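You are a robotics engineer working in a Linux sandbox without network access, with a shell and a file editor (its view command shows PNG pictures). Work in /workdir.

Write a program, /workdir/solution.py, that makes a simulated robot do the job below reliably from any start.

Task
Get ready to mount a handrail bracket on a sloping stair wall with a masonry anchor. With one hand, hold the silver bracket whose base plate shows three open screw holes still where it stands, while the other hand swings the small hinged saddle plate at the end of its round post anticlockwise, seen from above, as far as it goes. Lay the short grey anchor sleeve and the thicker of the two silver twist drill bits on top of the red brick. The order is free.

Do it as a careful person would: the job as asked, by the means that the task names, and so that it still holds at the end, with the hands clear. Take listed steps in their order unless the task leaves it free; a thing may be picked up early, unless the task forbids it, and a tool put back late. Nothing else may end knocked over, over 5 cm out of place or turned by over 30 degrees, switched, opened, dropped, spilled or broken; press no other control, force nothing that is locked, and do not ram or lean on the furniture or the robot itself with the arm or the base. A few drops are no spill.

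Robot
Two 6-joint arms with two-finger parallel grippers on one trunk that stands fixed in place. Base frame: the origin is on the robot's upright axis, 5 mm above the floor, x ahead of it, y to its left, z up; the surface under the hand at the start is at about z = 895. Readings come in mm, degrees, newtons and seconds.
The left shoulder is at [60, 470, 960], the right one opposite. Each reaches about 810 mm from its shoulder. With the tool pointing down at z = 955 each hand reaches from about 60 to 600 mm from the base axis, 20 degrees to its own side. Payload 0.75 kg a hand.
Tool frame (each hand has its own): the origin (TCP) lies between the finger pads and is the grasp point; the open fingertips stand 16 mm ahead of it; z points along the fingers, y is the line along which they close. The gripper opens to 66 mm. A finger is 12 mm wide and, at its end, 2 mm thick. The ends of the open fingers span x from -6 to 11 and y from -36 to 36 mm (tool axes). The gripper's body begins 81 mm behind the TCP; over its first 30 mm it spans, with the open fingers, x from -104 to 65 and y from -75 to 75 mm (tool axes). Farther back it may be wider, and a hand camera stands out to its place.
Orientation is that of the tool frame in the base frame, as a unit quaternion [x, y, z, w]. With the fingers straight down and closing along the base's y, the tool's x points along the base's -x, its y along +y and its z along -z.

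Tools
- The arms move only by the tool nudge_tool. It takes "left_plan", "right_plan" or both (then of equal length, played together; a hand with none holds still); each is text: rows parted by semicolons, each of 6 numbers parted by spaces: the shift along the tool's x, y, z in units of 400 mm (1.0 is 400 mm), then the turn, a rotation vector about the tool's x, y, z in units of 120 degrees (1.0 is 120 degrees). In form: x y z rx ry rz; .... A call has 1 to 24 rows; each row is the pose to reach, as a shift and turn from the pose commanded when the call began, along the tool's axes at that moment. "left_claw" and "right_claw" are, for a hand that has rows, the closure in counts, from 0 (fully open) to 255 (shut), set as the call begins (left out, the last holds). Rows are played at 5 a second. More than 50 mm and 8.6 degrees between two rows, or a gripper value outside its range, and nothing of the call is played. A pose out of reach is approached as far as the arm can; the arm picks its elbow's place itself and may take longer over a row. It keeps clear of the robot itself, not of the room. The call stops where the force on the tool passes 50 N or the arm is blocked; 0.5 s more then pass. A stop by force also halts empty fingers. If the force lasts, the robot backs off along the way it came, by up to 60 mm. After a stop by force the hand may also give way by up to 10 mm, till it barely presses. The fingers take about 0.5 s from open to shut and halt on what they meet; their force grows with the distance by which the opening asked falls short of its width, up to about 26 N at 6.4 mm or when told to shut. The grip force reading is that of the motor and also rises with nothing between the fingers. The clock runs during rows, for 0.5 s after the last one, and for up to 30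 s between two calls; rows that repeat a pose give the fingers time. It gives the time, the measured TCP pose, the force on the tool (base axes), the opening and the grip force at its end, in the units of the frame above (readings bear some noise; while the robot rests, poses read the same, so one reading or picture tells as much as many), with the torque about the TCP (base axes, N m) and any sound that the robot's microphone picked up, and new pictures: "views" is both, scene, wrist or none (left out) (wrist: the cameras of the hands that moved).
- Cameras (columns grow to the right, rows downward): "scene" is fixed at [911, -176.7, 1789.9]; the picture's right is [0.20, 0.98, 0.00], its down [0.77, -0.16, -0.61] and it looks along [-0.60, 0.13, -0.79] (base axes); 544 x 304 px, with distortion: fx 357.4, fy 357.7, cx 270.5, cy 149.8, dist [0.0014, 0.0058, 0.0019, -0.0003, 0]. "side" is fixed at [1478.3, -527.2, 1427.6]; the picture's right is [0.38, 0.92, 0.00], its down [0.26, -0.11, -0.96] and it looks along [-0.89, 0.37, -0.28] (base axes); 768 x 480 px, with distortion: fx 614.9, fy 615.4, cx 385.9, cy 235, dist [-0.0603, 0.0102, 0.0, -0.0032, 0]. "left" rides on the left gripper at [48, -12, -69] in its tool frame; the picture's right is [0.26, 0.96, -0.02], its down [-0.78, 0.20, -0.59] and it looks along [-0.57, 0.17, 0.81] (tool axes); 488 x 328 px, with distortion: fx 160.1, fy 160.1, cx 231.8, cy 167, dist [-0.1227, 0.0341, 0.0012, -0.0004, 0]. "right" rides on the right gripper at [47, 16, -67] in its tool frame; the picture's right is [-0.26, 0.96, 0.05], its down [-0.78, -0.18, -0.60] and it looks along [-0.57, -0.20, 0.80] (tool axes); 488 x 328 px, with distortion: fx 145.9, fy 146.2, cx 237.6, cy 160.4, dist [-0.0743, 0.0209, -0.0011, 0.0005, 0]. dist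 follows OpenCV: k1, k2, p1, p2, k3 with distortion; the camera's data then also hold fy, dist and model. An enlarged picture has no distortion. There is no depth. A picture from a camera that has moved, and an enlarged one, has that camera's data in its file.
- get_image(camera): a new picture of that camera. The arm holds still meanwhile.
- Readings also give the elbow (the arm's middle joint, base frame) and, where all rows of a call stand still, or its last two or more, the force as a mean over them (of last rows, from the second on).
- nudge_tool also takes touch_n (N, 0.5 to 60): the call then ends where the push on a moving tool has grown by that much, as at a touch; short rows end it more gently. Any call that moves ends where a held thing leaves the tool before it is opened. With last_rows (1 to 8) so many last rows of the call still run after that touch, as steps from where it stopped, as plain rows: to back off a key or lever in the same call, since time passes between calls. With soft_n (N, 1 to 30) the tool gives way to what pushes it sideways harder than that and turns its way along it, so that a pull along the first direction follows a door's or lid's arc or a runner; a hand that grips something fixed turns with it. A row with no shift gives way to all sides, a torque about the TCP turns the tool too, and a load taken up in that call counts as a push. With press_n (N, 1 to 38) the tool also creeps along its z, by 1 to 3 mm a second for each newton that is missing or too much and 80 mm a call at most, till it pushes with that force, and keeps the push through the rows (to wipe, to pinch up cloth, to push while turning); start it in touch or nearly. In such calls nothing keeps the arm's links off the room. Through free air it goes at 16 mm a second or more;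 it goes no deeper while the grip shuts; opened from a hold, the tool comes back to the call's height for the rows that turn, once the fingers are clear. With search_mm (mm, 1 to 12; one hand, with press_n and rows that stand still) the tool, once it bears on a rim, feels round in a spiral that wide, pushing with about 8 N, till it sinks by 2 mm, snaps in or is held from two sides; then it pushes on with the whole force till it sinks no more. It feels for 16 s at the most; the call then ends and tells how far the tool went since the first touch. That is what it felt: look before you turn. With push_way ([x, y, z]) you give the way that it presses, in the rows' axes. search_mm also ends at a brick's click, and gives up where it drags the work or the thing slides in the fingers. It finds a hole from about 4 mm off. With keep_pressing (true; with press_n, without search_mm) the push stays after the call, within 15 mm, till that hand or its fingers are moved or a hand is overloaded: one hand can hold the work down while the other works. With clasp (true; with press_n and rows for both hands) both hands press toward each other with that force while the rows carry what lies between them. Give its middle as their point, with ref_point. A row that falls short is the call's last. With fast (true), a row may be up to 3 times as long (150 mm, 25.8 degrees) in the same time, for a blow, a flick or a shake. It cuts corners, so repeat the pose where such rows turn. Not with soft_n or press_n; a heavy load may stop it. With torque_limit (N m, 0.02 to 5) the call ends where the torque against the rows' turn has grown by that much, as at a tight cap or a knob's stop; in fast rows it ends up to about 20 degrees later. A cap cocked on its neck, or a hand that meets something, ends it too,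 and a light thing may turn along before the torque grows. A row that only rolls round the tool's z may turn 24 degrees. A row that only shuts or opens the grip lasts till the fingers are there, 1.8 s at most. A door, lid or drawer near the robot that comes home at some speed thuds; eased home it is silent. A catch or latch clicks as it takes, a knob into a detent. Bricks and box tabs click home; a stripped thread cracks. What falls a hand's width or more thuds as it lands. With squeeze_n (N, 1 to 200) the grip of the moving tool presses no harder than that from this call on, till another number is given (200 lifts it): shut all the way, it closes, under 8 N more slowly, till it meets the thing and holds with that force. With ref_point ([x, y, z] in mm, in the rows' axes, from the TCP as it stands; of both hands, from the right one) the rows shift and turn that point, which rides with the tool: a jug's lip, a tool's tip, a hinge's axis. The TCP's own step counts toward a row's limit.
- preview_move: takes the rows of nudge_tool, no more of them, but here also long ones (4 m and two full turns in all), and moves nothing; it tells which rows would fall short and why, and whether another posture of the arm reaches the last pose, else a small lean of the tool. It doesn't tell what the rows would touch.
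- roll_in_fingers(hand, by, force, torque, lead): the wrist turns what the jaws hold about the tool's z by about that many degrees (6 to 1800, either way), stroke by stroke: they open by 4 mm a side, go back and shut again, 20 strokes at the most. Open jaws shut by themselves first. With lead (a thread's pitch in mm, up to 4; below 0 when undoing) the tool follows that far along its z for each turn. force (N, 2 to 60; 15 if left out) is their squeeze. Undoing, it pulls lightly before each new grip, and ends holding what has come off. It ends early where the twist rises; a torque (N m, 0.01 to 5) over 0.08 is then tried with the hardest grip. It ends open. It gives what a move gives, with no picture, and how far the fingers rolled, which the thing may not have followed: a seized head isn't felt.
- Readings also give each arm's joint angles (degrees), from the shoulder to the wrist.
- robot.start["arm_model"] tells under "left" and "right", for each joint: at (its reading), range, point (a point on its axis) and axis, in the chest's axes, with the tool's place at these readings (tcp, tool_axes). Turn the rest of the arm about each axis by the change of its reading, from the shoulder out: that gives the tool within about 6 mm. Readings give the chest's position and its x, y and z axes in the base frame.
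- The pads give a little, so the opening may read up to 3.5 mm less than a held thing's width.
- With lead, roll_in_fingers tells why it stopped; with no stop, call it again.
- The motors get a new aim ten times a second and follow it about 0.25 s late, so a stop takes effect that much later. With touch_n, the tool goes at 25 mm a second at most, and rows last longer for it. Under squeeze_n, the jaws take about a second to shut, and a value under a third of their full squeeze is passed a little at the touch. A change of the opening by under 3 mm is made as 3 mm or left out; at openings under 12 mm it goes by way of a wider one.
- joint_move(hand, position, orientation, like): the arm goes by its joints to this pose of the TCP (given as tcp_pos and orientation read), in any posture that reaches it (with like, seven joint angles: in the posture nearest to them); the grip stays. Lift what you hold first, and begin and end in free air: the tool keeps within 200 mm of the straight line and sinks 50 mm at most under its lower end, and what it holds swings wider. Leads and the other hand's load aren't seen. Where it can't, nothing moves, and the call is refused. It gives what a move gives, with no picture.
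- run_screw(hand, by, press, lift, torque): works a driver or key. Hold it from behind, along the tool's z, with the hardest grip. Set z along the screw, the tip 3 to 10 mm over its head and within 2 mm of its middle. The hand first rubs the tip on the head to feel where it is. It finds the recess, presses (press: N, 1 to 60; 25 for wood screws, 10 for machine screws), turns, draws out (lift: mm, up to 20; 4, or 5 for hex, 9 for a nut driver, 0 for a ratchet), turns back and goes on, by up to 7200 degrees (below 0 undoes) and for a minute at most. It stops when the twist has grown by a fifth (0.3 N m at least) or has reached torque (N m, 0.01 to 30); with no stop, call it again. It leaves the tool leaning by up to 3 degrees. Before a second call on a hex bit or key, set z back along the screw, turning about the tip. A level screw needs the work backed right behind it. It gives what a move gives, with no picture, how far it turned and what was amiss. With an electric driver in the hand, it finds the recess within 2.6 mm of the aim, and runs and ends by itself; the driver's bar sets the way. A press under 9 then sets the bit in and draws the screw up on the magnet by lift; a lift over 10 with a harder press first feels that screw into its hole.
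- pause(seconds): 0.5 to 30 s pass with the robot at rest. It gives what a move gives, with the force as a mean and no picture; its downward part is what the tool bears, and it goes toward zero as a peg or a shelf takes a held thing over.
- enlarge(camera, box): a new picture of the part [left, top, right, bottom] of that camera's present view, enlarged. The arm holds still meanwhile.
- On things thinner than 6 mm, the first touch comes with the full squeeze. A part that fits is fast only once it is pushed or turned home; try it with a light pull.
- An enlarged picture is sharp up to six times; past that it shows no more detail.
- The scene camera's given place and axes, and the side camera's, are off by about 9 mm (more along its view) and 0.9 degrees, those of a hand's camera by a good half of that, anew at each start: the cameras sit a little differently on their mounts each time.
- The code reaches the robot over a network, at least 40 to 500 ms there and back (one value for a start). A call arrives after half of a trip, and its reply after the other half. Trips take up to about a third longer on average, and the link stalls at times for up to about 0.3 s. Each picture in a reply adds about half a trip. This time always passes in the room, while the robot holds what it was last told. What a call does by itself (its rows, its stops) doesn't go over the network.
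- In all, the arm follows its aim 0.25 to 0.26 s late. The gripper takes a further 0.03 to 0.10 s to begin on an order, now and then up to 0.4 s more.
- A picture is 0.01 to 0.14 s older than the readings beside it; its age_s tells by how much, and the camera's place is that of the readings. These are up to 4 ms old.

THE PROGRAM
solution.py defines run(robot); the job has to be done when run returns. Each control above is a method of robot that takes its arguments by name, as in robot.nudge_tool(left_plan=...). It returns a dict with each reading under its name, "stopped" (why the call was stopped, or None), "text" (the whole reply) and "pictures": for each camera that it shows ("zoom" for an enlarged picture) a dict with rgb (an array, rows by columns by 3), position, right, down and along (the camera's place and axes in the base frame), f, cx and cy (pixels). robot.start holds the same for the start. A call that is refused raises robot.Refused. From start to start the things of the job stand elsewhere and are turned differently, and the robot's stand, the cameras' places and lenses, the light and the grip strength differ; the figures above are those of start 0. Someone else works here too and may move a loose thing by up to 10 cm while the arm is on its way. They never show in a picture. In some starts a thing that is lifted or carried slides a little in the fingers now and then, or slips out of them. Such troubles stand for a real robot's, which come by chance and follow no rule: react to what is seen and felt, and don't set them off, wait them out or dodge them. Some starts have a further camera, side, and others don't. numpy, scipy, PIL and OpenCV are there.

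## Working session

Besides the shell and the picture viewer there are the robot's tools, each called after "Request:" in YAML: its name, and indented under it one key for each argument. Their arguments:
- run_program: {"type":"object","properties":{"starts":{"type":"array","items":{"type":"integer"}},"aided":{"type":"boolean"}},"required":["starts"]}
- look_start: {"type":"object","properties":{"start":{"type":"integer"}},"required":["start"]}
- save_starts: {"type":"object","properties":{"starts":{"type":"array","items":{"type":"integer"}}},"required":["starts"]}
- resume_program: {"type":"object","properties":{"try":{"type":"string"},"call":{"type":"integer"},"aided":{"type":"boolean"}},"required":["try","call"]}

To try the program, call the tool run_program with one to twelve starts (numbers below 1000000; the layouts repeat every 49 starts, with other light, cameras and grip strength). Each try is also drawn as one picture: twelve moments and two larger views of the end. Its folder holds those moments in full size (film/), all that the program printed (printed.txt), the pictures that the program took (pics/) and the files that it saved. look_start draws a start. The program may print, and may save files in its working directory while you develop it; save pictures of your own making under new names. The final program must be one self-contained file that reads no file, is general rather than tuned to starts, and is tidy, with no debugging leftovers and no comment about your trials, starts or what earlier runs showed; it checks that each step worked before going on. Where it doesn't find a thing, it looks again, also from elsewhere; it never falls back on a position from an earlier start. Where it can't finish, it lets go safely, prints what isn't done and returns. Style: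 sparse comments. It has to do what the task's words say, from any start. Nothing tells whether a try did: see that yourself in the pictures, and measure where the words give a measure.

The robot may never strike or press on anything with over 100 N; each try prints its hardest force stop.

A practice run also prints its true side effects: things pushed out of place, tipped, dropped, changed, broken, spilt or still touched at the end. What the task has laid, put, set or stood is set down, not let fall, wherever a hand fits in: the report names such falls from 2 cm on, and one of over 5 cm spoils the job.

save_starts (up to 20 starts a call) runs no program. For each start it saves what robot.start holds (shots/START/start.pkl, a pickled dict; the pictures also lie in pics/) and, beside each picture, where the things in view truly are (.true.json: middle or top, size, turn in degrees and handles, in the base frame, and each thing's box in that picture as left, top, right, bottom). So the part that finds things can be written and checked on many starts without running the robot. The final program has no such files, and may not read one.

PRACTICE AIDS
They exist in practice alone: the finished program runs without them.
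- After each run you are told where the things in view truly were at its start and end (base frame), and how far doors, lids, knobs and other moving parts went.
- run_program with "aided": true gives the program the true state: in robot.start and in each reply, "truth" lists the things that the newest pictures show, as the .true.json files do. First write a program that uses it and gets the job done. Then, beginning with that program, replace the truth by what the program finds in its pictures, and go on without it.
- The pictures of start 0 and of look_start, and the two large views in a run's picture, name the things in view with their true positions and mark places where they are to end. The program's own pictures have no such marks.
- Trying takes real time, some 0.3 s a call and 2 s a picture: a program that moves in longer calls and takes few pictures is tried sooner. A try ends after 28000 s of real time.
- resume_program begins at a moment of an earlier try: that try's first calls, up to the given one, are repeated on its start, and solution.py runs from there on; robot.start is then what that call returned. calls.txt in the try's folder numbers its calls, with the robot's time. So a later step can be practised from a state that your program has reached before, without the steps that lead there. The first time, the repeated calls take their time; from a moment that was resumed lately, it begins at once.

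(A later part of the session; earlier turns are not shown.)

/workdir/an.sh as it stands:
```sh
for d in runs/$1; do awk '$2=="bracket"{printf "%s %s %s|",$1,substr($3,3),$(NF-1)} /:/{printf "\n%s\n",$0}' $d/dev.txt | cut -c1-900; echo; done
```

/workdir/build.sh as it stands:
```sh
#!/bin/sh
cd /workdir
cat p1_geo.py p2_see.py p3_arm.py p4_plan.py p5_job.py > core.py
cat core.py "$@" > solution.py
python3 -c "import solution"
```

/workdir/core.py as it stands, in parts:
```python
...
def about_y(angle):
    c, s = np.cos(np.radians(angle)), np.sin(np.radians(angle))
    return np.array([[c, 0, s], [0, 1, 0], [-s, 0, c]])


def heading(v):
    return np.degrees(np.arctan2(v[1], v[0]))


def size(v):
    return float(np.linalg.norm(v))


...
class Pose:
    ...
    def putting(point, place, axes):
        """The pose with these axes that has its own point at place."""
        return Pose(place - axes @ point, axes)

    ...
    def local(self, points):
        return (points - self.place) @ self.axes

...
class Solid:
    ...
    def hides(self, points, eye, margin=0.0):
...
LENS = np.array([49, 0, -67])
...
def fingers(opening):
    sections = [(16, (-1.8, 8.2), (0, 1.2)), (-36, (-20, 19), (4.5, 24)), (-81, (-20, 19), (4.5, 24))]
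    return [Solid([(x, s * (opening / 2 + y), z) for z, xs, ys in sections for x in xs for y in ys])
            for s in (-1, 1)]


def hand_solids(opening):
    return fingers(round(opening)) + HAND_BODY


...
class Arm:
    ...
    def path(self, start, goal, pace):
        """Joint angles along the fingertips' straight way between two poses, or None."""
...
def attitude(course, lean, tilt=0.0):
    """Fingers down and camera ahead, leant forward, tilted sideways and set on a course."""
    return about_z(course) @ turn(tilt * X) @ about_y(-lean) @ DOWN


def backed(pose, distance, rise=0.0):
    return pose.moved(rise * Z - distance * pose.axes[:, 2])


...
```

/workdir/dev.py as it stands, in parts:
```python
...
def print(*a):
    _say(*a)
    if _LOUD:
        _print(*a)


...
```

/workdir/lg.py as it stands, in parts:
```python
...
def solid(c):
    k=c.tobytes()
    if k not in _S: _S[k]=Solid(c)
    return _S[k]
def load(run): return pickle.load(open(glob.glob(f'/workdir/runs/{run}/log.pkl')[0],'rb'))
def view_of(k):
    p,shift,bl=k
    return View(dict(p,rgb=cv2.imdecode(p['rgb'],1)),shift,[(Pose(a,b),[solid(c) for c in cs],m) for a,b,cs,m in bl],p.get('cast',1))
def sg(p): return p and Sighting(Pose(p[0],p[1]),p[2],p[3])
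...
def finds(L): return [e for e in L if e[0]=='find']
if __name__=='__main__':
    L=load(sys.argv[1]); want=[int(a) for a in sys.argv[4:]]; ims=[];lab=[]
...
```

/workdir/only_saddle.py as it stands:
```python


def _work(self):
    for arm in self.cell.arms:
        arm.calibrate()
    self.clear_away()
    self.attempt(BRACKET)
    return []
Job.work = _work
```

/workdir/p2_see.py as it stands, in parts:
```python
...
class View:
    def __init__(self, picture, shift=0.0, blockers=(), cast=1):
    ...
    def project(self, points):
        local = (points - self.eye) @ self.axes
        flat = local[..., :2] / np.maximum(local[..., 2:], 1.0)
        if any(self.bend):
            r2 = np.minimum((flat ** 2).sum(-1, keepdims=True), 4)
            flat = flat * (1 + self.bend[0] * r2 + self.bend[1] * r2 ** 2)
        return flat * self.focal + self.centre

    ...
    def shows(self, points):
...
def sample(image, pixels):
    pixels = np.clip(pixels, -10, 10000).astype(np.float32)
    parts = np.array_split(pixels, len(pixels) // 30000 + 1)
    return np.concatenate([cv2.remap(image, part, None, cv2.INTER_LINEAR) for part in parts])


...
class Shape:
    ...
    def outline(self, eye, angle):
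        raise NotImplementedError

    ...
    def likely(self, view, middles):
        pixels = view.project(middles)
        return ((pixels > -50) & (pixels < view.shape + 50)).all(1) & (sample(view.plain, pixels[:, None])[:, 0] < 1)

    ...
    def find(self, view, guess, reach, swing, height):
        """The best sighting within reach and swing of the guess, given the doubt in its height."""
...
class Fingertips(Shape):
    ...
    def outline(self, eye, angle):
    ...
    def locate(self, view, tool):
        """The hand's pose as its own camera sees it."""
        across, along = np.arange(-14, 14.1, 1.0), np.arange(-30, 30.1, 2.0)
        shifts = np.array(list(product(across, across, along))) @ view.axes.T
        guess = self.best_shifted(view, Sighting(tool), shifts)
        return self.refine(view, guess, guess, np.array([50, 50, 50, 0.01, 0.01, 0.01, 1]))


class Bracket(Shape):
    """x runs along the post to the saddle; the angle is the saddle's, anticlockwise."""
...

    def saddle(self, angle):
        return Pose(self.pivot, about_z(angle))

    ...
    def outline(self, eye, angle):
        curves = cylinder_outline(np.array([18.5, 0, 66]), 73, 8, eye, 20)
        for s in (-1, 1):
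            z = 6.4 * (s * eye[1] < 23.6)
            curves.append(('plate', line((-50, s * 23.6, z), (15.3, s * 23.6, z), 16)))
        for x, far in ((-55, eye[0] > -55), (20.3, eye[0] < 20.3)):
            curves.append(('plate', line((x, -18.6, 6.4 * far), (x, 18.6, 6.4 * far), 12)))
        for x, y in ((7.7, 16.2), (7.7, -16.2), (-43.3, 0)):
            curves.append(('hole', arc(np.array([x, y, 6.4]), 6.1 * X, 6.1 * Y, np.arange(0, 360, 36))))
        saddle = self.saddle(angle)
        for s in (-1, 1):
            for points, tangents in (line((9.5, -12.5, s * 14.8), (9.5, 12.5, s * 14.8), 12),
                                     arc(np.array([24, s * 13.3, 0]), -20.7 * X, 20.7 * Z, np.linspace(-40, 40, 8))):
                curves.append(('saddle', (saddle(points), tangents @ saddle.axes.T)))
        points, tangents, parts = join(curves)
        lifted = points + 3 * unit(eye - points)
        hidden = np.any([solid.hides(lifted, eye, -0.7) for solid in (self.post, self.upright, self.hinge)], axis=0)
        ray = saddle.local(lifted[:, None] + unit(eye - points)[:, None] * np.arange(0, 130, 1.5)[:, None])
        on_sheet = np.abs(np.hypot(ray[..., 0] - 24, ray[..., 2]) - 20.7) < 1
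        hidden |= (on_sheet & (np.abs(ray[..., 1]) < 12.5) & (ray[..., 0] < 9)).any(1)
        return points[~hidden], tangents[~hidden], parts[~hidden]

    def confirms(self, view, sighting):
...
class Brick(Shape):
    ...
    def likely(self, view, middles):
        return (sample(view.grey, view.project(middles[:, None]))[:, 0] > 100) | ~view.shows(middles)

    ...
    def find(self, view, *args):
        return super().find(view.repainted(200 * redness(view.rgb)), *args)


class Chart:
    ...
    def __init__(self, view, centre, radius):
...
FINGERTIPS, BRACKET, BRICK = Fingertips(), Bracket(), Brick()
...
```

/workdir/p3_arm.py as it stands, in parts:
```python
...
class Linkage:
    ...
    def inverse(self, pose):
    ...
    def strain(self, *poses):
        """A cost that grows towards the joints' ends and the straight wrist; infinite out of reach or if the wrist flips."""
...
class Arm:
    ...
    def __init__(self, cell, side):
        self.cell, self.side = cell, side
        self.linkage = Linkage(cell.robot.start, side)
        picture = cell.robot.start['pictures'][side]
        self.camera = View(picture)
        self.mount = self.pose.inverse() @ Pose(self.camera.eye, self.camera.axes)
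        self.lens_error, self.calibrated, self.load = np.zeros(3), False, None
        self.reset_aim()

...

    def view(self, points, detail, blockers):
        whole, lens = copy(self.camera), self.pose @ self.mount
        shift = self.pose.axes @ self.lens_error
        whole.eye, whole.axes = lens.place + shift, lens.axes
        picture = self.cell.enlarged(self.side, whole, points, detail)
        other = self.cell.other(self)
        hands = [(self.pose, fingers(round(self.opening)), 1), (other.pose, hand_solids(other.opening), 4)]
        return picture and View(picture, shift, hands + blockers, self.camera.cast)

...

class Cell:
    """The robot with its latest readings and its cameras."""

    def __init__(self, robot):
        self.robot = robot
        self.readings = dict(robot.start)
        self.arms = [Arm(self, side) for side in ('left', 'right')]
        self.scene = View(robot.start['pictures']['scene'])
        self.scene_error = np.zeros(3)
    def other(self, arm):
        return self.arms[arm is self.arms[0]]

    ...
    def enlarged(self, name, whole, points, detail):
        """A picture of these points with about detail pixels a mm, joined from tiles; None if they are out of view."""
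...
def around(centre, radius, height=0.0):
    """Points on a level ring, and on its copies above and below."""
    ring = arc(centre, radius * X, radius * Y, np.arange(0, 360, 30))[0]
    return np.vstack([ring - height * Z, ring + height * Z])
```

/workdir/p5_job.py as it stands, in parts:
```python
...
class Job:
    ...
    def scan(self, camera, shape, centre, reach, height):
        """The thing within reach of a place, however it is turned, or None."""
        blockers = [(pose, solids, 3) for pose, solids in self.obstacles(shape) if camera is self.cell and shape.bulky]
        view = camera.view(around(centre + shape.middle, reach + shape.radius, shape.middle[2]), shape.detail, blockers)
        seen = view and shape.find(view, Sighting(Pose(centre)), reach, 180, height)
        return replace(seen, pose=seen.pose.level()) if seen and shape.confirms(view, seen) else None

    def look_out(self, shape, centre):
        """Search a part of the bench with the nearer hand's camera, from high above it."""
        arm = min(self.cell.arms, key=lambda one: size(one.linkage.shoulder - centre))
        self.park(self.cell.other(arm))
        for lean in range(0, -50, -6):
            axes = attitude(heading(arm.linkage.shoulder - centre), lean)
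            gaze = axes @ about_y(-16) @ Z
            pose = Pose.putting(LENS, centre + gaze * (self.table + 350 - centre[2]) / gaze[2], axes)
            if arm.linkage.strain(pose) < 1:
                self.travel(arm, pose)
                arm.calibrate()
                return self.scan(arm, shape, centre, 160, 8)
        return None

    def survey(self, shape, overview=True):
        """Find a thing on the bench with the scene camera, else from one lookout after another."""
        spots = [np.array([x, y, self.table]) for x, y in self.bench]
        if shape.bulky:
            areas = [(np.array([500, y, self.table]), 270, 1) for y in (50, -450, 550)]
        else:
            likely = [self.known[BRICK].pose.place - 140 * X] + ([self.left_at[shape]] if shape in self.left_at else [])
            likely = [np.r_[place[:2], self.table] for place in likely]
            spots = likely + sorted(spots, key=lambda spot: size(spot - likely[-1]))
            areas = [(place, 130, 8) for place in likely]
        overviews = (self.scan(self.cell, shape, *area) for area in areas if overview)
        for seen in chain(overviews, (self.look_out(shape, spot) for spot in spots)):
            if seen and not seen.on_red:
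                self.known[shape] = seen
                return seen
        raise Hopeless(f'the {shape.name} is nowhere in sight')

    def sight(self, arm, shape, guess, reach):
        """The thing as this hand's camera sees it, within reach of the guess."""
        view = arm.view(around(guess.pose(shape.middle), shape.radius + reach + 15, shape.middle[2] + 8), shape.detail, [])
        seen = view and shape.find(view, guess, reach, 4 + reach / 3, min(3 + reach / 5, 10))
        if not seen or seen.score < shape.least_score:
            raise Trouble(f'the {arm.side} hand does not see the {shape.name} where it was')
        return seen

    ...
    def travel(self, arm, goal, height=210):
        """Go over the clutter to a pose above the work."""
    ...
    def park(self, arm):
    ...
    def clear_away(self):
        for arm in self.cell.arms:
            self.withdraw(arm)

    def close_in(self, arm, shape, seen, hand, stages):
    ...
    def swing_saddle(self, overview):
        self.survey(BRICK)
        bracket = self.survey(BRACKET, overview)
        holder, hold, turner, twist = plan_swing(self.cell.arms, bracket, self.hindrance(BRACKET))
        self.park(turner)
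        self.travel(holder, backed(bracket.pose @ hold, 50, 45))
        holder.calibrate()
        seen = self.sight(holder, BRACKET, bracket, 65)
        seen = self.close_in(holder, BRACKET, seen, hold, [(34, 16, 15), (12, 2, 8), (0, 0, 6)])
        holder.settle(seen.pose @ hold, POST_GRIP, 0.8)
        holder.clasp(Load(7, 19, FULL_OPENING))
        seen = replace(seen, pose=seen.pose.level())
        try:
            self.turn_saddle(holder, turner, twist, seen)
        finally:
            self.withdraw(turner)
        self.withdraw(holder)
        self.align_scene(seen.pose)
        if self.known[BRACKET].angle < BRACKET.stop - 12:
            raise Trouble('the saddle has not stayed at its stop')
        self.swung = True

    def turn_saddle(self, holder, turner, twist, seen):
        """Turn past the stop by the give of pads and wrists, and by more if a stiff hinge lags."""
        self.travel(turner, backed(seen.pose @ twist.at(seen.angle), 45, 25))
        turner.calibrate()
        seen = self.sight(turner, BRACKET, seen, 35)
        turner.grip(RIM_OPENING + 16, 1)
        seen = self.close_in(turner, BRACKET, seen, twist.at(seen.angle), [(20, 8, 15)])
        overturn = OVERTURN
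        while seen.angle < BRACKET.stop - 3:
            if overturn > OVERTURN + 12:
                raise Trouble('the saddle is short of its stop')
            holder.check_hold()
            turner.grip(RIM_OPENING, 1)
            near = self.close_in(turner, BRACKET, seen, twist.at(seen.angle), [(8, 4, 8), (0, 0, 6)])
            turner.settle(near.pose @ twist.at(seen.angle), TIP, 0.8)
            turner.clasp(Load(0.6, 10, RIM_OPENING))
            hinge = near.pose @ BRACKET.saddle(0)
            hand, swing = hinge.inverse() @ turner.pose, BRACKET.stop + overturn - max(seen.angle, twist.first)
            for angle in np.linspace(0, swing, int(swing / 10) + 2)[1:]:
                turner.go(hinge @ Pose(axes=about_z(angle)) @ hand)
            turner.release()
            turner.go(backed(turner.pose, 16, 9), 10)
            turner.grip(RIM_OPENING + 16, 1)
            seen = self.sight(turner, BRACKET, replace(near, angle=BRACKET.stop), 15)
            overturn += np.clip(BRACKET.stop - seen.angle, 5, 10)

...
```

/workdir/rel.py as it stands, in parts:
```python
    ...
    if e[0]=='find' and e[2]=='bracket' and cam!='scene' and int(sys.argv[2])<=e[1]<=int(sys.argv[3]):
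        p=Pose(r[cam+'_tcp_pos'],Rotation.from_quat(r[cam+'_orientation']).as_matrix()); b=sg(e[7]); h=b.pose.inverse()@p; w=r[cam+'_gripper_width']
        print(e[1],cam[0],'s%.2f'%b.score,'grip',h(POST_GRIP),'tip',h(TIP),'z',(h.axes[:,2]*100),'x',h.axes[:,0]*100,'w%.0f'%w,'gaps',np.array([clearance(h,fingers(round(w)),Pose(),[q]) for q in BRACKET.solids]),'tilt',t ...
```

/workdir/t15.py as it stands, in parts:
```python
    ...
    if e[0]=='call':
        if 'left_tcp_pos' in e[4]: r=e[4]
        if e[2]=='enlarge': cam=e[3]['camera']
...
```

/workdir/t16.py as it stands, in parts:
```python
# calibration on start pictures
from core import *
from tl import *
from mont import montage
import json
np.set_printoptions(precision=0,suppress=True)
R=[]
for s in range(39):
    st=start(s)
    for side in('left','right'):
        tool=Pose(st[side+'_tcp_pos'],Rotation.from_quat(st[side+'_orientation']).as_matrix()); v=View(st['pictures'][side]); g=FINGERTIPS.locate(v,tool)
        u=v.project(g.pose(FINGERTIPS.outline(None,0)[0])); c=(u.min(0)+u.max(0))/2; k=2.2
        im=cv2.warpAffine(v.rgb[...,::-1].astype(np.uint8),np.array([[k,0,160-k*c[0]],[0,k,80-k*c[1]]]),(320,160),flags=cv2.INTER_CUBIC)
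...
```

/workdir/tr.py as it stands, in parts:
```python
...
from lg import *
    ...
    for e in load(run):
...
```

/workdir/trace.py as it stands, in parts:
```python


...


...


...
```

View /workdir/v/a.png

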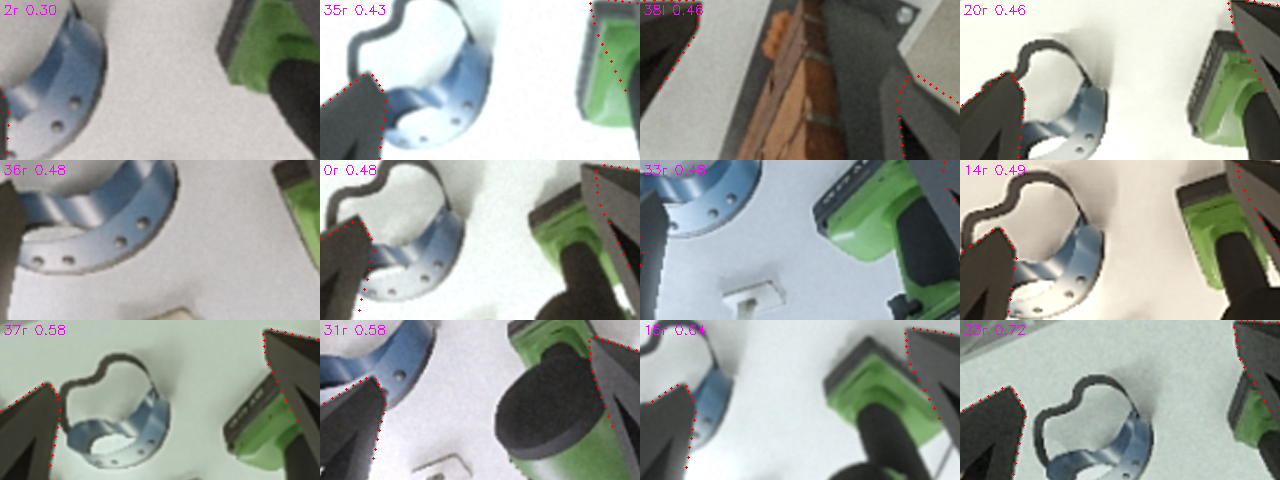

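```bash
cd /workdir && python3 - <<'E'
def sub(f,*pairs):
    p=open(f).read()
    for a,b in pairs:
        assert p.count(a)>=1,(f,a)
        p=p.replace(a,b)
    open(f,'w').write(p)
open('ed.py','w').write('''def sub(f,*pairs):
    p=open(f).read()
    for a,b in pairs:
        assert p.count(a)>=1,(f,a)
        p=p.replace(a,b)
    open(f,'w').write(p)
def span(f,a,b,new):
    p=open(f).read(); i=p.index(a); j=p.index(b,i+1)
    open(f,'w').write(p[:i]+new+p[j:])
''')
from ed import *
sub('p2_see.py',('''    def saddle(self, angle):
''','''    def __init__(self, holder=None):
        self.holder = holder

    def saddle(self, angle):
'''),('''        return points[~hidden], tangents[~hidden], parts[~hidden]
''','''        for solid in hand_solids(14) if self.holder else ():
            hidden |= solid.hides(self.holder.local(points), self.holder.local(eye), 2)
        return points[~hidden], tangents[~hidden], parts[~hidden]
'''))
span('p3_arm.py','    def view(self, points, detail, blockers):','class Cell:','''    def view(self, points, detail, blockers=()):
        whole, lens = copy(self.camera), self.pose @ self.mount
        shift = self.pose.axes @ self.lens_error
        whole.eye, whole.axes = lens.place + shift, lens.axes
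        picture = self.cell.enlarged(self.side, whole, points, detail)
        return picture and View(picture, shift, [(self.pose, fingers(round(self.opening)), 1), *blockers], self.camera.cast)

    def calibrate(self):
        """Find the camera's true place on the hand from the open fingertips; tells whether they showed clearly."""
        tips = self.pose(FINGERTIPS.outline(None, 0)[0])
        view = self.view(np.vstack([around(tip, 14, 14) for tip in tips]), 0)
        view.blockers = []
        seen = FINGERTIPS.locate(view, self.pose)
        if seen.score > self.lens_score:
            self.lens_error, self.lens_score = self.lens_error - self.pose.local(seen.pose.place), seen.score
        return seen.score > 0.75


''')
sub('p3_arm.py',("self.lens_error, self.calibrated, self.load = np.zeros(3), False, None","self.lens_error, self.lens_score, self.load = np.zeros(3), FINGERTIPS.least_score, None"))
span('p5_job.py','    def look_out(self, shape, centre):','    def survey(','''    def spots(self, near):
        return sorted((np.array([x, y, self.table]) for x, y in self.bench), key=lambda spot: size((spot - near)[:2]))

    def hover(self, arm, centre):
        """Aim a hand's camera at a part of the bench from high above it, if the arm reaches."""
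        self.park(self.cell.other(arm))
        for lean in range(0, -50, -6):
            axes = attitude(heading(arm.linkage.shoulder - centre), lean)
            gaze = axes @ about_y(-16) @ Z
            pose = Pose.putting(LENS, centre + gaze * (self.table + 350 - centre[2]) / gaze[2], axes)
            if arm.linkage.strain(pose) < 1:
                self.travel(arm, pose)
                return True
        return False

    def calibrate(self):
        """Fingertips do not show against dark things, so move on until they do."""
        for arm in [arm for arm in self.cell.arms if not arm.calibrate()]:
            for spot in self.spots(arm.linkage.shoulder / 2):
                with suppress(*self.troubles):
                    if self.hover(arm, spot) and arm.calibrate():
                        break

    def look_out(self, shape, centre):
        arm = min(self.cell.arms, key=lambda one: size(one.linkage.shoulder - centre))
        return self.scan(arm, shape, centre, 160, 8) if self.hover(arm, centre) else None

''')
sub('p5_job.py',('''        spots = [np.array([x, y, self.table]) for x, y in self.bench]
        if shape.bulky:
''','''        if shape.bulky:
            spots = self.spots(400 * X)
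'''),("likely + sorted(spots, key=lambda spot: size(spot - likely[-1]))","likely + self.spots(likely[-1])"),
("        holder.calibrate()\n",""),("        turner.calibrate()\n",""),('''        for arm in self.cell.arms:
            arm.calibrate()
''',"        self.calibrate()\n"),("        arm.calibrate()\n",""),("shape.middle[2] + 8), shape.detail, [])","shape.middle[2] + 8), shape.detail)"),
("turner, BRACKET,","turner, held,"),("        self.travel(turner, backed(seen.pose @ twist","        held = Bracket(seen.pose.inverse() @ holder.pose)\n        self.travel(turner, backed(seen.pose @ twist"))
E
./build.sh; cat > t17.py <<'E'
# turner views again with the riding mask
from lg import *
def cases(pat):
  for d in sorted(glob.glob('runs/'+pat)):
    run=d.split('/')[-1]; last={}
    for e in load(run):
        if e[0]=='call':
            if 'left_tcp_pos' in e[4]: r=e[4]
            if e[2]=='enlarge': cam=e[3]['camera']
            for k in('left','right'):
                if e[3].get(k+'_claw')==255 and k in last: held={**locals().get('held',{}),k:last[k].inverse()@Pose(r[k+'_tcp_pos'],Rotation.from_quat(r[k+'_orientation']).as_matrix())}
        if e[0]=='find' and e[2]=='bracket' and cam!='scene':
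            last[cam]=sg(e[7]).pose; o='left' if cam=='right' else 'right'
            if r[o+'_gripper_width']<20:
                v=view_of(e[3]); v.blockers=v.blockers[:1]; yield run,e,v,Bracket(held[o]),r[cam+'_gripper_width']
if __name__=='__main__':
    R=[]
    for run,e,v,B,w in cases('01[3-9]*'):
        g=B.find(v,sg(e[4]),*e[5]); R.append((e[7][3],g.score,e[7][2]-e[8][2],g.angle-e[8][2],w))
        if g.score<0.56 or abs(R[-1][3])>4: print(run[1:3]+'.'+run[9:],e[1],np.round(R[-1],2))
    R=np.array(R); print(len(R),R[:,:2].mean(0),R[:,2:4].std(0),R[R[:,4]>40][:,2:4].std(0))
E
python3 t17.py
```

```text
13.18 52 [0.58 0.64 4.27 4.19 2.  ]
13.6 54 [ 0.5   0.55  0.69 -0.4   2.  ]
13.6 56 [0.5  0.55 6.83 1.58 2.  ]
13.6 62 [ 0.55  0.6   6.54  4.03 36.  ]
14.11 51 [ 0.22  0.26 -3.66  0.74  2.  ]
14.3 36 [ 0.52  0.52 -2.36 -1.68 28.1 ]
14.3 49 [  0.62   0.63 -17.39  -7.94   1.9 ]
14.34 24 [ 0.36  0.49 -2.78 -4.1  66.1 ]
14.36 24 [  0.53   0.61 -18.86  -7.01  65.9 ]
16.16 34 [ 0.62  0.65  0.72 -4.12 28.1 ]
16.16 38 [ 0.56  0.63  3.27 -4.47 28.1 ]
16.7 31 [ 0.57  0.65  1.43 10.77 28.1 ]
16.7 95 [ 0.34  0.29 -2.87 11.55 44.2 ]
16.7 126 [ 0.55  0.53 -6.81  0.09 66.  ]
17.16 26 [ 0.71  0.74 -1.45 -5.58 66.  ]
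17.16 33 [ 0.57  0.67 -5.54 -6.88 28.1 ]
17.36 30 [ 0.55  0.55  0.18  0.98 65.9 ]
17.36 34 [ 0.57  0.51  9.32  1.3  44.2 ]
17.36 40 [ 0.5   0.52  0.65  0.09 28.2 ]
17.7 41 [ 0.69  0.66 -1.43 -7.75 28.1 ]
93 [0.60685721 0.64389939] [3.93064186 2.88056661] [4.69105852 2.95518265]
```

```bash
cd /workdir && cat > t18.py <<'E'
from t17 import *
import os
if not os.path.exists('t18.pkl'):
    pickle.dump([(lambda g:(g.pose.place,g.pose.axes,g.angle,g.score))(B.find(v,sg(e[4]),*e[5])) for run,e,v,B,w in cases('01[3-7]*')],open('t18.pkl','wb'))
G=pickle.load(open('t18.pkl','rb'))
def fine(B,v,g,mode,power=1,bw=4):
    rim=[(x,y,s*14.8) for x in np.arange(6,13,0.3) for y in np.arange(-10,10.1,0.5) for s in((1,) if mode==0 else (1,-1))]
    if mode==2: rim+=[(24-20.7*np.cos(a),y,20.7*np.sin(a)) for a in np.linspace(-.75,.75,60) for y in np.arange(-10,10.1,0.5)]
    P=(g.pose@B.saddle(g.angle))(rim); P=P[v.shows(P)]
    if len(P)<20: return g.angle
    u=v.project(P); sl=sample(v.slope,u[None])[0]
    gx,gy=((sl*(v.project(P+0.1*a)-u)).sum(1) for a in g.pose.axes.T[:2])
    ang=np.degrees(np.arctan2(gy*np.sign(gx),np.abs(gx))); w=np.linalg.norm(sl,axis=1)**power
    c=g.angle+np.arange(-20,20.1,0.25)
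    return c[(np.exp(-((ang-c[:,None])/bw)**2/2)@w).argmax()]
R=[];N=[]
for (run,e,v,B,w),g in zip(cases('01[3-7]*'),G):
    g=sg(g)
    if w<20: continue
    R.append([g.angle-e[8][2]]+[fine(B,v,g,m,p,bw)-e[8][2] for m in(0,1,2) for p,bw in((1,4),(2,4),(2,8))]); N.append('%s:%d s%.2f'%(run,e[1],g.score))
R=np.array(R); np.set_printoptions(precision=1,suppress=True,linewidth=200)
print(R.std(0),np.median(np.abs(R),0),R.mean(0),sep='\n')
for n,r in zip(N,R):
    if abs(r[5])>3.5: print(n,r)
E
python3 t18.py
```

```text
[2.9 2.9 2.5 2.8 2.1 2.  2.2 2.6 2.9 3.6]
[1.2 1.5 1.6 1.6 1.1 1.2 1.3 1.4 1.3 1.7]
[ 0.  -0.2 -0.1 -0.1 -0.2 -0.   0.1 -0.2 -0.3 -0.7]
013_start18:62 s0.63 [0.4 1.2 4.2 2.7 1.2 4.2 2.7 4.2 5.4 3.7]
014_start34:24 s0.49 [-4.1 -4.9 -5.1 -5.9 -4.9 -4.9 -5.4 -5.4 -5.4 -6.1]
015_start29:30 s0.62 [0.5 7.2 7.  8.  7.2 7.  7.7 8.  7.7 7.7]
015_start34:47 s0.65 [-3.9 -3.1 -3.4 -3.9 -3.6 -3.6 -4.1 -4.6 -5.4 -5.9]
016_start7:95 s0.29 [11.5  9.8  8.  11.5  9.3  7.5 10.5  9.   8.5  9.5]
```

```bash
cd /workdir && python3 - <<'E'
from ed import *
sub('p2_see.py',('''        self.holder = holder
''','''        self.holder, self.least_score = holder, 0.33 if holder else 0.5
'''))
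E
./build.sh dev.py only_saddle.py trace.py
```

```text
(no output)
```

Request:
run_program:
  starts: [16,36,30,9,1,24]
  aided: true

```text
start 16: the program ran to its end; ended at 116 s after 103 calls; force stops 0; side effects: none; picture: runs/018_start16/film.png
truly, at the start (base frame, mm): bare handrail bracket middle [402.0, -89.0, 933.0], turned 116.0 degrees; bracket saddle middle [342.0, -118.0, 962.0], turned to -0.0 degrees (shut -40.0, open 40.0); lead anchor middle [485.0, 55.0, 901.0], turned -113.0 degrees; brick middle [630.0, 114.0, 929.0], turned 112.0 degrees; thick masonry bit middle [515.0, 30.0, 900.0], turned -29.0 degrees; pointed pan-head screw middle [478.0, 100.0, 901.0], turned 28.0 degrees; machine screw middle [563.0, -149.0, 900.0], turned 67.0 degrees; machine screw middle [569.0, -125.0, 900.0], turned 86.0 degrees; concrete screw middle [567.0, -252.0, 901.0], turned -68.0 degrees; concrete screw middle [569.0, -261.0, 901.0], turned -64.0 degrees; concrete screw middle [568.0, -270.0, 901.0], turned -60.0 degrees
truly, at the end (base frame, mm): bare handrail bracket middle [406.0, -95.0, 933.0], turned 117.0 degrees; bracket saddle middle [350.0, -127.0, 962.0], turned to 40.0 degrees (shut -40.0, open 40.0); lead anchor middle [485.0, 55.0, 901.0], turned -113.0 degrees; brick middle [630.0, 114.0, 929.0], turned 112.0 degrees; thick masonry bit middle [515.0, 30.0, 900.0], turned -29.0 degrees; drill speed slider middle [514.0, -584.0, 1139.0], slid to 0.0 (shut 0.0, open 12.0); blow-out pump middle [365.0, 500.0, 917.0], turned -175.0 degrees; hammer drill middle [519.0, -589.0, 1037.0], turned 43.0 degrees; drill direction switch middle [530.0, -600.0, 1077.0], slid to -0.0 (shut -5.0, open 5.0); drill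 trigger middle [542.0, -614.0, 1059.0], slid to -0.0 (shut 0.0, open 8.0); drill mode collar middle [558.0, -631.0, 1106.0], turned to 45.0 degrees (shut 0.0, open 90.0)
truly, parts that move: bracket saddle turns from -40 (shut) to 40 (open) degrees: -0 at the start, -0 to 40 on the way, 40 at the end; drill speed slider slides from 0 (shut) to 12 (open) mm: 0 at the start, 0 to 0 on the way, 0 at the end; drill direction switch slides from -5 (shut) to 5 (open) mm: -0 at the start, -0 to -0 on the way, -0 at the end; drill trigger slides from 0 (shut) to 8 (open) mm: -0 at the start, -0 to -0 on the way, -0 at the end; drill mode collar turns from 0 (shut) to 90 (open) degrees: 45 at the start, 45 to 45 on the way, 45 at the end

start 36: the program ran to its end; ended at 87 s after 64 calls; force stops 0; side effects: none; picture: runs/018_start36/film.png
truly, at the start (base frame, mm): bare handrail bracket middle [382.0, 203.0, 932.0], turned -139.0 degrees; bracket saddle middle [425.0, 153.0, 961.0], turned to -0.0 degrees (shut -40.0, open 40.0); lead anchor middle [497.0, 291.0, 899.0], turned -118.0 degrees; brick middle [657.0, 283.0, 927.0], turned 92.0 degrees; thick masonry bit middle [525.0, 264.0, 899.0], turned -34.0 degrees; drill speed slider middle [472.0, -352.0, 1138.0], slid to 0.0 (shut 0.0, open 12.0); hammer drill middle [479.0, -350.0, 1035.0], turned 108.0 degrees; drill direction switch middle [494.0, -345.0, 1075.0], slid to -0.0 (shut -5.0, open 5.0); drill trigger middle [511.0, -340.0, 1057.0], slid to -0.0 (shut 0.0, open 8.0); drill mode collar middle [534.0, -332.0, 1105.0], turned to 45.0 degrees (shut 0.0, open 90.0); safety goggles middle [422.0, -553.0, 929.0], turned 103.0 degrees; drill chuck middle [565.0, -321.0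, 1105.0], turned to 0.0 degrees (shut 0.0, open 150.0); pointed pan-head screw middle [494.0, 337.0, 899.0], turned 23.0 degrees; battery pack middle [501.0, -343.0, 920.0], turned 108.0 degrees; pack release button middle [556.0, -324.0, 914.0], turned to -0.0 degrees (shut 0.0, open 12.0); machine screw middle [566.0, 105.0, 899.0], turned 81.0 degrees
truly, at the end (base frame, mm): bare handrail bracket middle [376.0, 207.0, 932.0], turned -139.0 degrees; bracket saddle middle [420.0, 157.0, 961.0], turned to 0.2 degrees (shut -40.0, open 40.0); lead anchor middle [497.0, 291.0, 899.0], turned -118.0 degrees; brick middle [657.0, 283.0, 927.0], turned 92.0 degrees; thick masonry bit middle [525.0, 264.0, 899.0], turned -34.0 degrees; drill speed slider middle [472.0, -352.0, 1138.0], slid to 0.0 (shut 0.0, open 12.0); hammer drill middle [479.0, -350.0, 1035.0], turned 108.0 degrees; drill direction switch middle [494.0, -345.0, 1075.0], slid to -0.0 (shut -5.0, open 5.0); drill mode collar middle [534.0, -332.0, 1105.0], turned to 45.0 degrees (shut 0.0, open 90.0); drill trigger middle [511.0, -340.0, 1057.0], slid to -0.0 (shut 0.0, open 8.0); drill chuck middle [565.0, -321.0, 1105.0], turned to 0.0 degrees (shut 0.0, open 150.0); battery pack middle [501.0, -343.0, 920.0], turned 108.0 degrees; pointed pan-head screw middle [494.0, 337.0, 899.0], turned 23.0 degrees; safety goggles middle [422.0, -553.0, 929.0], turned 103.0 degrees; pack release button middle [556.0, -324.0, 914.0], turned to -0.0 degrees (shut 0.0, open 12.0)
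truly, parts that move: bracket saddle turns from -40 (shut) to 40 (open) degrees: -0 at the start, -0 to 0.2 on the way, 0.2 at the end; drill speed slider slides from 0 (shut) to 12 (open) mm: 0 at the start, 0 to 0 on the way, 0 at the end; drill direction switch slides from -5 (shut) to 5 (open) mm: -0 at the start, -0 to -0 on the way, -0 at the end; drill trigger slides from 0 (shut) to 8 (open) mm: -0 at the start, -0 to -0 on the way, -0 at the end; drill mode collar turns from 0 (shut) to 90 (open) degrees: 45 at the start, 45 to 45 on the way, 45 at the end; drill chuck turns from 0 (shut) to 150 (open) degrees: 0 at the start, 0 to 0 on the way, 0 at the end; pack release button turns from 0 (shut) to 12 (open) degrees: -0 at the start, -0 to -0 on the way, -0 at the end
bracket: a move fell short: stopped in row 3 (left hand): the held thing left the tool; the commanded pose is now the measured one

start 30: the program ran to its end; ended at 79 s after 69 calls; force stops 0; side effects: none; picture: runs/018_start30/film.png
truly, at the start (base frame, mm): bare handrail bracket middle [355.0, 165.0, 932.0], turned 140.0 degrees; bracket saddle middle [313.0, 113.0, 961.0], turned to -0.0 degrees (shut -40.0, open 40.0); lead anchor middle [493.0, 210.0, 900.0], turned -117.0 degrees; brick middle [640.0, 187.0, 927.0], turned 74.0 degrees; thick masonry bit middle [521.0, 184.0, 899.0], turned -33.0 degrees; drill speed slider middle [469.0, -423.0, 1138.0], slid to 0.0 (shut 0.0, open 12.0); hammer drill middle [477.0, -424.0, 1036.0], turned 80.0 degrees; drill direction switch middle [492.0, -427.0, 1075.0], slid to -0.0 (shut -5.0, open 5.0); drill trigger middle [510.0, -430.0, 1057.0], slid to -0.0 (shut 0.0, open 8.0); drill mode collar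 middle [533.0, -434.0, 1105.0], turned to 45.0 degrees (shut 0.0, open 90.0); drill chuck middle [566.0, -440.0, 1105.0], turned to 0.0 degrees (shut 0.0, open 150.0); pointed pan-head screw middle [488.0, 256.0, 899.0], turned 25.0 degrees; battery pack middle [499.0, -428.0, 920.0], turned 80.0 degrees; safety goggles middle [436.0, -636.0, 932.0], turned 105.0 degrees; pack release button middle [556.0, -439.0, 914.0], turned to -0.0 degrees (shut 0.0, open 12.0); blow-out pump middle [399.0, 662.0, 916.0], turned -178.0 degrees
truly, at the end (base frame, mm): bare handrail bracket middle [356.0, 164.0, 932.0], turned 144.0 degrees; bracket saddle middle [321.0, 109.0, 961.0], turned to 40.0 degrees (shut -40.0, open 40.0); lead anchor middle [493.0, 210.0, 900.0], turned -117.0 degrees; brick middle [640.0, 187.0, 927.0], turned 74.0 degrees; thick masonry bit middle [521.0, 184.0, 899.0], turned -33.0 degrees; drill speed slider middle [469.0, -423.0, 1138.0], slid to 0.0 (shut 0.0, open 12.0); hammer drill middle [477.0, -424.0, 1036.0], turned 80.0 degrees; drill direction switch middle [492.0, -427.0, 1075.0], slid to -0.0 (shut -5.0, open 5.0); drill trigger middle [510.0, -430.0, 1057.0], slid to -0.0 (shut 0.0, open 8.0); drill mode collar middle [533.0, -434.0, 1105.0], turned to 45.0 degrees (shut 0.0, open 90.0); drill chuck middle [566.0, -440.0, 1105.0], turned to 0.0 degrees (shut 0.0, open 150.0); battery pack middle [499.0, -428.0, 920.0], turned 80.0 degrees; pointed pan-head screw middle [488.0, 256.0, 899.0], turned 25.0 degrees; pack release button middle [556.0, -439.0, 914.0], turned to -0.0 degrees (shut 0.0, open 12.0)
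truly, parts that move: bracket saddle turns from -40 (shut) to 40 (open) degrees: -0 at the start, -0 to 40 on the way, 40 at the end; drill speed slider slides from 0 (shut) to 12 (open) mm: 0 at the start, 0 to 0 on the way, 0 at the end; drill direction switch slides from -5 (shut) to 5 (open) mm: -0 at the start, -0 to -0 on the way, -0 at the end; drill trigger slides from 0 (shut) to 8 (open) mm: -0 at the start, -0 to -0 on the way, -0 at the end; drill mode collar turns from 0 (shut) to 90 (open) degrees: 45 at the start, 45 to 45 on the way, 45 at the end; drill chuck turns from 0 (shut) to 150 (open) degrees: 0 at the start, 0 to 0 on the way, 0 at the end; pack release button turns from 0 (shut) to 12 (open) degrees: -0 at the start, -0 to -0 on the way, -0 at the end

start 9: the program ran to its end; ended at 91 s after 82 calls; force stops 0; side effects: none; picture: runs/018_start9/film.png
truly, at the start (base frame, mm): bare handrail bracket middle [458.0, 111.0, 941.0], turned 120.0 degrees; bracket saddle middle [401.0, 77.0, 970.0], turned to -0.0 degrees (shut -40.0, open 40.0); lead anchor middle [570.0, 209.0, 909.0], turned -122.0 degrees; brick middle [703.0, 161.0, 937.0], turned -94.0 degrees; thick masonry bit middle [596.0, 180.0, 908.0], turned -38.0 degrees; drill speed slider middle [482.0, -434.0, 1147.0], slid to 0.0 (shut 0.0, open 12.0); hammer drill middle [489.0, -432.0, 1045.0], turned 106.0 degrees; drill direction switch middle [504.0, -428.0, 1084.0], slid to -0.0 (shut -5.0, open 5.0); drill trigger middle [522.0, -423.0, 1066.0], slid to -0.0 (shut 0.0, open 8.0); drill mode collar middle [545.0, -417.0, 1114.0], turned to 45.0 degrees (shut 0.0, open 90.0); drill chuck middle [576.0, -408.0, 1114.0], turned to 0.0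 degrees (shut 0.0, open 150.0); battery pack middle [511.0, -426.0, 929.0], turned 106.0 degrees; safety goggles middle [437.0, -629.0, 938.0], turned 100.0 degrees; pack release button middle [567.0, -410.0, 924.0], turned to -0.0 degrees (shut 0.0, open 12.0); pointed pan-head screw middle [570.0, 255.0, 908.0], turned 19.0 degrees
truly, at the end (base frame, mm): bare handrail bracket middle [450.0, 119.0, 941.0], turned 121.0 degrees; bracket saddle middle [396.0, 82.0, 970.0], turned to 40.0 degrees (shut -40.0, open 40.0); lead anchor middle [570.0, 209.0, 909.0], turned -122.0 degrees; brick middle [703.0, 161.0, 937.0], turned -94.0 degrees; thick masonry bit middle [596.0, 180.0, 908.0], turned -38.0 degrees; drill speed slider middle [482.0, -434.0, 1147.0], slid to 0.0 (shut 0.0, open 12.0); hammer drill middle [489.0, -432.0, 1045.0], turned 106.0 degrees; drill direction switch middle [504.0, -428.0, 1084.0], slid to -0.0 (shut -5.0, open 5.0); drill mode collar middle [545.0, -417.0, 1114.0], turned to 45.0 degrees (shut 0.0, open 90.0); drill trigger middle [522.0, -423.0, 1066.0], slid to -0.0 (shut 0.0, open 8.0); drill chuck middle [576.0, -408.0, 1114.0], turned to 0.0 degrees (shut 0.0, open 150.0); battery pack middle [511.0, -426.0, 929.0], turned 106.0 degrees; pack release button middle [567.0, -410.0, 924.0], turned to -0.0 degrees (shut 0.0, open 12.0)
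truly, parts that move: bracket saddle turns from -40 (shut) to 40 (open) degrees: -0 at the start, -0 to 40 on the way, 40 at the end; drill speed slider slides from 0 (shut) to 12 (open) mm: 0 at the start, 0 to 0 on the way, 0 at the end; drill direction switch slides from -5 (shut) to 5 (open) mm: -0 at the start, -0 to -0 on the way, -0 at the end; drill trigger slides from 0 (shut) to 8 (open) mm: -0 at the start, -0 to -0 on the way, -0 at the end; drill mode collar turns from 0 (shut) to 90 (open) degrees: 45 at the start, 45 to 45 on the way, 45 at the end; drill chuck turns from 0 (shut) to 150 (open) degrees: 0 at the start, 0 to 0 on the way, 0 at the end; pack release button turns from 0 (shut) to 12 (open) degrees: -0 at the start, -0 to -0 on the way, -0 at the end

start 1: the program ran to its end; ended at 108 s after 82 calls; force stops 0; side effects: none; picture: runs/018_start1/film.png
truly, at the start (base frame, mm): bare handrail bracket middle [362.0, 46.0, 929.0], turned -144.0 degrees; bracket saddle middle [401.0, -8.0, 958.0], turned to -0.0 degrees (shut -40.0, open 40.0); lead anchor middle [461.0, 152.0, 896.0], turned -115.0 degrees; brick middle [612.0, 119.0, 924.0], turned 87.0 degrees; thick masonry bit middle [490.0, 127.0, 896.0], turned -31.0 degrees; pointed pan-head screw middle [454.0, 198.0, 896.0], turned 27.0 degrees; machine screw middle [533.0, -54.0, 896.0], turned 66.0 degrees; machine screw middle [540.0, -30.0, 896.0], turned 84.0 degrees; concrete screw middle [535.0, -157.0, 896.0], turned -70.0 degrees; concrete screw middle [536.0, -166.0, 896.0], turned -65.0 degrees; concrete screw middle [536.0, -175.0, 896.0], turned -61.0 degrees; thin masonry bit middle [541.0, -277.0, 894.0], turned -62.0 degrees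; bracket cover plate middle [646.0, -146.0, 895.0], turned 8.0 degrees
truly, at the end (base frame, mm): bare handrail bracket middle [364.0, 45.0, 929.0], turned -136.0 degrees; bracket saddle middle [411.0, 0.0, 958.0], turned to 40.0 degrees (shut -40.0, open 40.0); lead anchor middle [461.0, 152.0, 896.0], turned -115.0 degrees; brick middle [612.0, 119.0, 924.0], turned 87.0 degrees; thick masonry bit middle [490.0, 127.0, 896.0], turned -31.0 degrees; drill speed slider middle [451.0, -486.0, 1135.0], slid to 0.0 (shut 0.0, open 12.0); hammer drill middle [458.0, -488.0, 1032.0], turned 80.0 degrees; drill direction switch middle [473.0, -490.0, 1072.0], slid to -0.0 (shut -5.0, open 5.0); drill trigger middle [491.0, -494.0, 1054.0], slid to -0.0 (shut 0.0, open 8.0); drill mode collar middle [515.0, -498.0, 1102.0], turned to 45.0 degrees (shut 0.0, open 90.0); drill chuck middle [547.0, -504.0, 1102.0], turned to 0.0 degrees (shut 0.0, open 150.0); pointed pan-head screw middle [454.0, 198.0, 896.0], turned 27.0 degrees; battery pack middle [480.0, -492.0, 917.0], turned 80.0 degrees; thin masonry bit middle [541.0, -277.0, 894.0], turned -62.0 degrees; blow-out pump middle [352.0, 600.0, 913.0], turned -176.0 degrees
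truly, parts that move: bracket saddle turns from -40 (shut) to 40 (open) degrees: -0 at the start, -0 to 40 on the way, 40 at the end; drill speed slider slides from 0 (shut) to 12 (open) mm: 0 at the start, 0 to 0 on the way, 0 at the end; drill direction switch slides from -5 (shut) to 5 (open) mm: -0 at the start, -0 to -0 on the way, -0 at the end; drill trigger slides from 0 (shut) to 8 (open) mm: -0 at the start, -0 to -0 on the way, -0 at the end; drill mode collar turns from 0 (shut) to 90 (open) degrees: 45 at the start, 45 to 45 on the way, 45 at the end; drill chuck turns from 0 (shut) to 150 (open) degrees: 0 at the start, 0 to 0 on the way, 0 at the end

start 24: the program ran to its end; ended at 110 s after 66 calls; force stops 0; side effects: none; picture: runs/018_start24/film.png
truly, at the start (base frame, mm): bare handrail bracket middle [367.0, 56.0, 930.0], turned -117.0 degrees; bracket saddle middle [426.0, 26.0, 959.0], turned to -0.0 degrees (shut -40.0, open 40.0); lead anchor middle [480.0, 177.0, 898.0], turned -113.0 degrees; brick middle [615.0, 165.0, 926.0], turned -84.0 degrees; thick masonry bit middle [510.0, 152.0, 897.0], turned -29.0 degrees; pointed pan-head screw middle [472.0, 222.0, 897.0], turned 29.0 degrees; machine screw middle [560.0, -26.0, 897.0], turned 68.0 degrees; machine screw middle [566.0, -2.0, 897.0], turned 86.0 degrees; concrete screw middle [566.0, -129.0, 898.0], turned -67.0 degrees; concrete screw middle [568.0, -138.0, 898.0], turned -63.0 degrees; concrete screw middle [567.0, -147.0, 898.0], turned -59.0 degrees; thin masonry bit middle [577.0, -249.0, 896.0], turned -59.0 degrees; drill chuck middle [561.0, -380.0, 1103.0], turned to 0.0 degrees (shut 0.0, open 150.0); drill mode collar middle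 [546.0, -410.0, 1103.0], turned to 45.0 degrees (shut 0.0, open 90.0); bracket cover plate middle [676.0, -115.0, 897.0], turned 10.0 degrees
truly, at the end (base frame, mm): bare handrail bracket middle [342.0, 58.0, 930.0], turned -105.0 degrees; bracket saddle middle [406.0, 41.0, 959.0], turned to 8.8 degrees (shut -40.0, open 40.0); lead anchor middle [480.0, 177.0, 898.0], turned -113.0 degrees; brick middle [615.0, 165.0, 926.0], turned -84.0 degrees; thick masonry bit middle [510.0, 152.0, 897.0], turned -29.0 degrees; drill speed slider middle [516.0, -467.0, 1136.0], slid to 0.0 (shut 0.0, open 12.0); drill mode collar middle [546.0, -410.0, 1103.0], turned to 45.0 degrees (shut 0.0, open 90.0); hammer drill middle [520.0, -461.0, 1034.0], turned 153.0 degrees; drill chuck middle [561.0, -380.0, 1103.0], turned to 0.0 degrees (shut 0.0, open 150.0); drill trigger middle [535.0, -431.0, 1056.0], slid to -0.0 (shut 0.0, open 8.0); pointed pan-head screw middle [472.0, 222.0, 897.0], turned 29.0 degrees; battery pack middle [530.0, -441.0, 918.0], turned 153.0 degrees; pack release button middle [557.0, -389.0, 913.0], turned to -0.0 degrees (shut 0.0, open 12.0)
truly, parts that move: bracket saddle turns from -40 (shut) to 40 (open) degrees: -0 at the start, -0 to 8.8 on the way, 8.8 at the end; drill chuck turns from 0 (shut) to 150 (open) degrees: 0 at the start, 0 to 0 on the way, 0 at the end; drill mode collar turns from 0 (shut) to 90 (open) degrees: 45 at the start, 45 to 45 on the way, 45 at the end; drill speed slider slides from 0 (shut) to 12 (open) mm: 0 at the start, 0 to 0 on the way, 0 at the end; drill trigger slides from 0 (shut) to 8 (open) mm: -0 at the start, -0 to -0 on the way, -0 at the end; pack release button turns from 0 (shut) to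 12 (open) degrees: -0 at the start, -0 to -0 on the way, -0 at the end
bracket: the left hand has no proper hold, at 16 mm
```

```bash
cd /workdir && python3 tr.py '018*'; sh an.sh '018*'
```

```text
start1 23- 0,0 y1 r0 p0 a0|45= 0,-1 y3 r2 p0 a9|46= 0,-3 y5 r2 p0 a16|47= 0,-3 y5 r2 p0 a24|48= 0,-3 y5 r2 p0 a32|49= 1,-3 y5 r3 p-1 a40|50= 1,-3 y8 r5 p-1 a40|51- 1,-2 y6 r3 p-1 a40|60: 2,1 y8 r0 p0 a40
start16 23- 0,0 y0 r0 p-1 a0|40= -3,0 y1 r1 p1 a0|41= -5,-3 y5 r-1 p4 a0|42= -6,-4 y5 r-1 p3 a9|43= -6,-4 y4 r-2 p2 a17|44= -6,-3 y1 r-2 p1 a30|45= -4,-1 y-1 r-2 p-1 a40|46= -5,3 y-2 r7 p0 a40|47- -3,3 y-2 r6 p0 a40|61= -4,2 y-2 r6 p0 a40|62= -4,-1 y0 r2 p1 a40|63= -6,-3 y1 r2 p1 a40|64= -7,1 y1 r11 p2 a40|65- -4,1 y1 r11 p2 a40|73: -1,7 y1 r0 p0 a40
start24 20- 0,0 y1 r0 p0 a0|33- -2,-1 y2 r0 p3 a0|39- -13,-8 y13 r-2 p15 a0|44= -22,-7 y14 r-2 p15 a6|45- -19,-6 y13 r-2 p15 a6|46- -6,-5 y11 r-1 p12 a9|51: -23,-10 y12 r0 p0 a9
start30 19- 1,1 y0 r0 p0 a0|33= -1,0 y0 r0 p1 a0|34= -3,0 y1 r0 p2 a8|35= -3,0 y1 r0 p2 a16|36= -3,0 y1 r0 p1 a24|37= -1,1 y1 r0 p0 a32|38= -2,1 y1 r0 p0 a40|39= -4,0 y5 r3 p0 a40|40- -2,-1 y4 r3 p0 a40|47: 0,1 y4 r0 p0 a40
start36 20- 0,0 y0 r-1 p0 a0|37= -3,-1 y1 r-1 p0 a0|39= -6,-1 y1 r-1 p0 a0|41- -6,-1 y0 r0 p0 a0|47: -7,-2 y0 r0 p0 a0
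start9 27- 0,0 y0 r0 p0 a0|49= -4,0 y0 r0 p3 a0|50= -7,-5 y6 r-1 p9 a2|51= -7,-5 y6 r-1 p6 a12|52= -5,-5 y6 r-2 p4 a21|53= -5,-5 y5 r-2 p3 a31|54= -3,-4 y6 r-1 p1 a40|55- -2,-3 y5 r-1 p1 a40|62: 3,-11 y1 r0 p0 a40
9 .74 a-3/-0|13 .74 a-1/-0|15 .83 a1/-0|18 .81 a1/-0|22 .81 a1/-0|27 .59 a-4/-0|31 .56 a-6/-0|35 .60 a-4/-0|41 .56 a-13/-0|54 .63 a69/40|65 .71 a41/40|

9 .71 a0/-0|12 .72 a-1/-0|15 .75 a-1/-0|18 .78 a-1/-0|20 .78 a-1/-0|26 .73 a0/-0|29 .69 a-0/-0|32 .57 a-0/-0|36 .49 a-1/-0|50 .60 a35/40|54 .62 a34/40|59 .65 a41/40|68 .60 a40/40|77 .72 a40/40|

9 .70 a0/-0|12 .77 a-2/-0|14 .68 a-1/-0|16 .68 a-1/-0|19 .68 a-2/-0|24 .63 a-0/0|28 .69 a1/0|32 .65 a4/0|38 .49 a-3/0|
bracket: the left hand has no proper hold, at 16 mm

9 .65 a-0/-0|12 .72 a-0/-0|14 .68 a2/-0|16 .77 a1/-0|18 .80 a0/-0|22 .71 a0/-0|26 .65 a0/-0|29 .66 a1/-0|31 .69 a1/-0|43 .73 a40/40|51 .68 a39/40|

9 .71 a4/-0|12 .69 a-2/-0|14 .68 a-5/-0|16 .70 a-2/-0|18 .74 a-1/-0|24 .61 a3/0|27 .57 a-1/0|31 .57 a-1/0|33 .59 a-3/0|
bracket: a move fell short: stopped in row 3 (left hand): the held thing left the tool; the commanded pose is now the measured one

9 .73 a-1/-0|12 .67 a-1/-0|15 .76 a-3/-0|17 .73 a-0/-0|23 .72 a-1/-0|30 .67 a1/0|33 .70 a1/0|38 .69 a1/0|44 .59 a0/0|58 .70 a39/40|66 .75 a39/40|
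```

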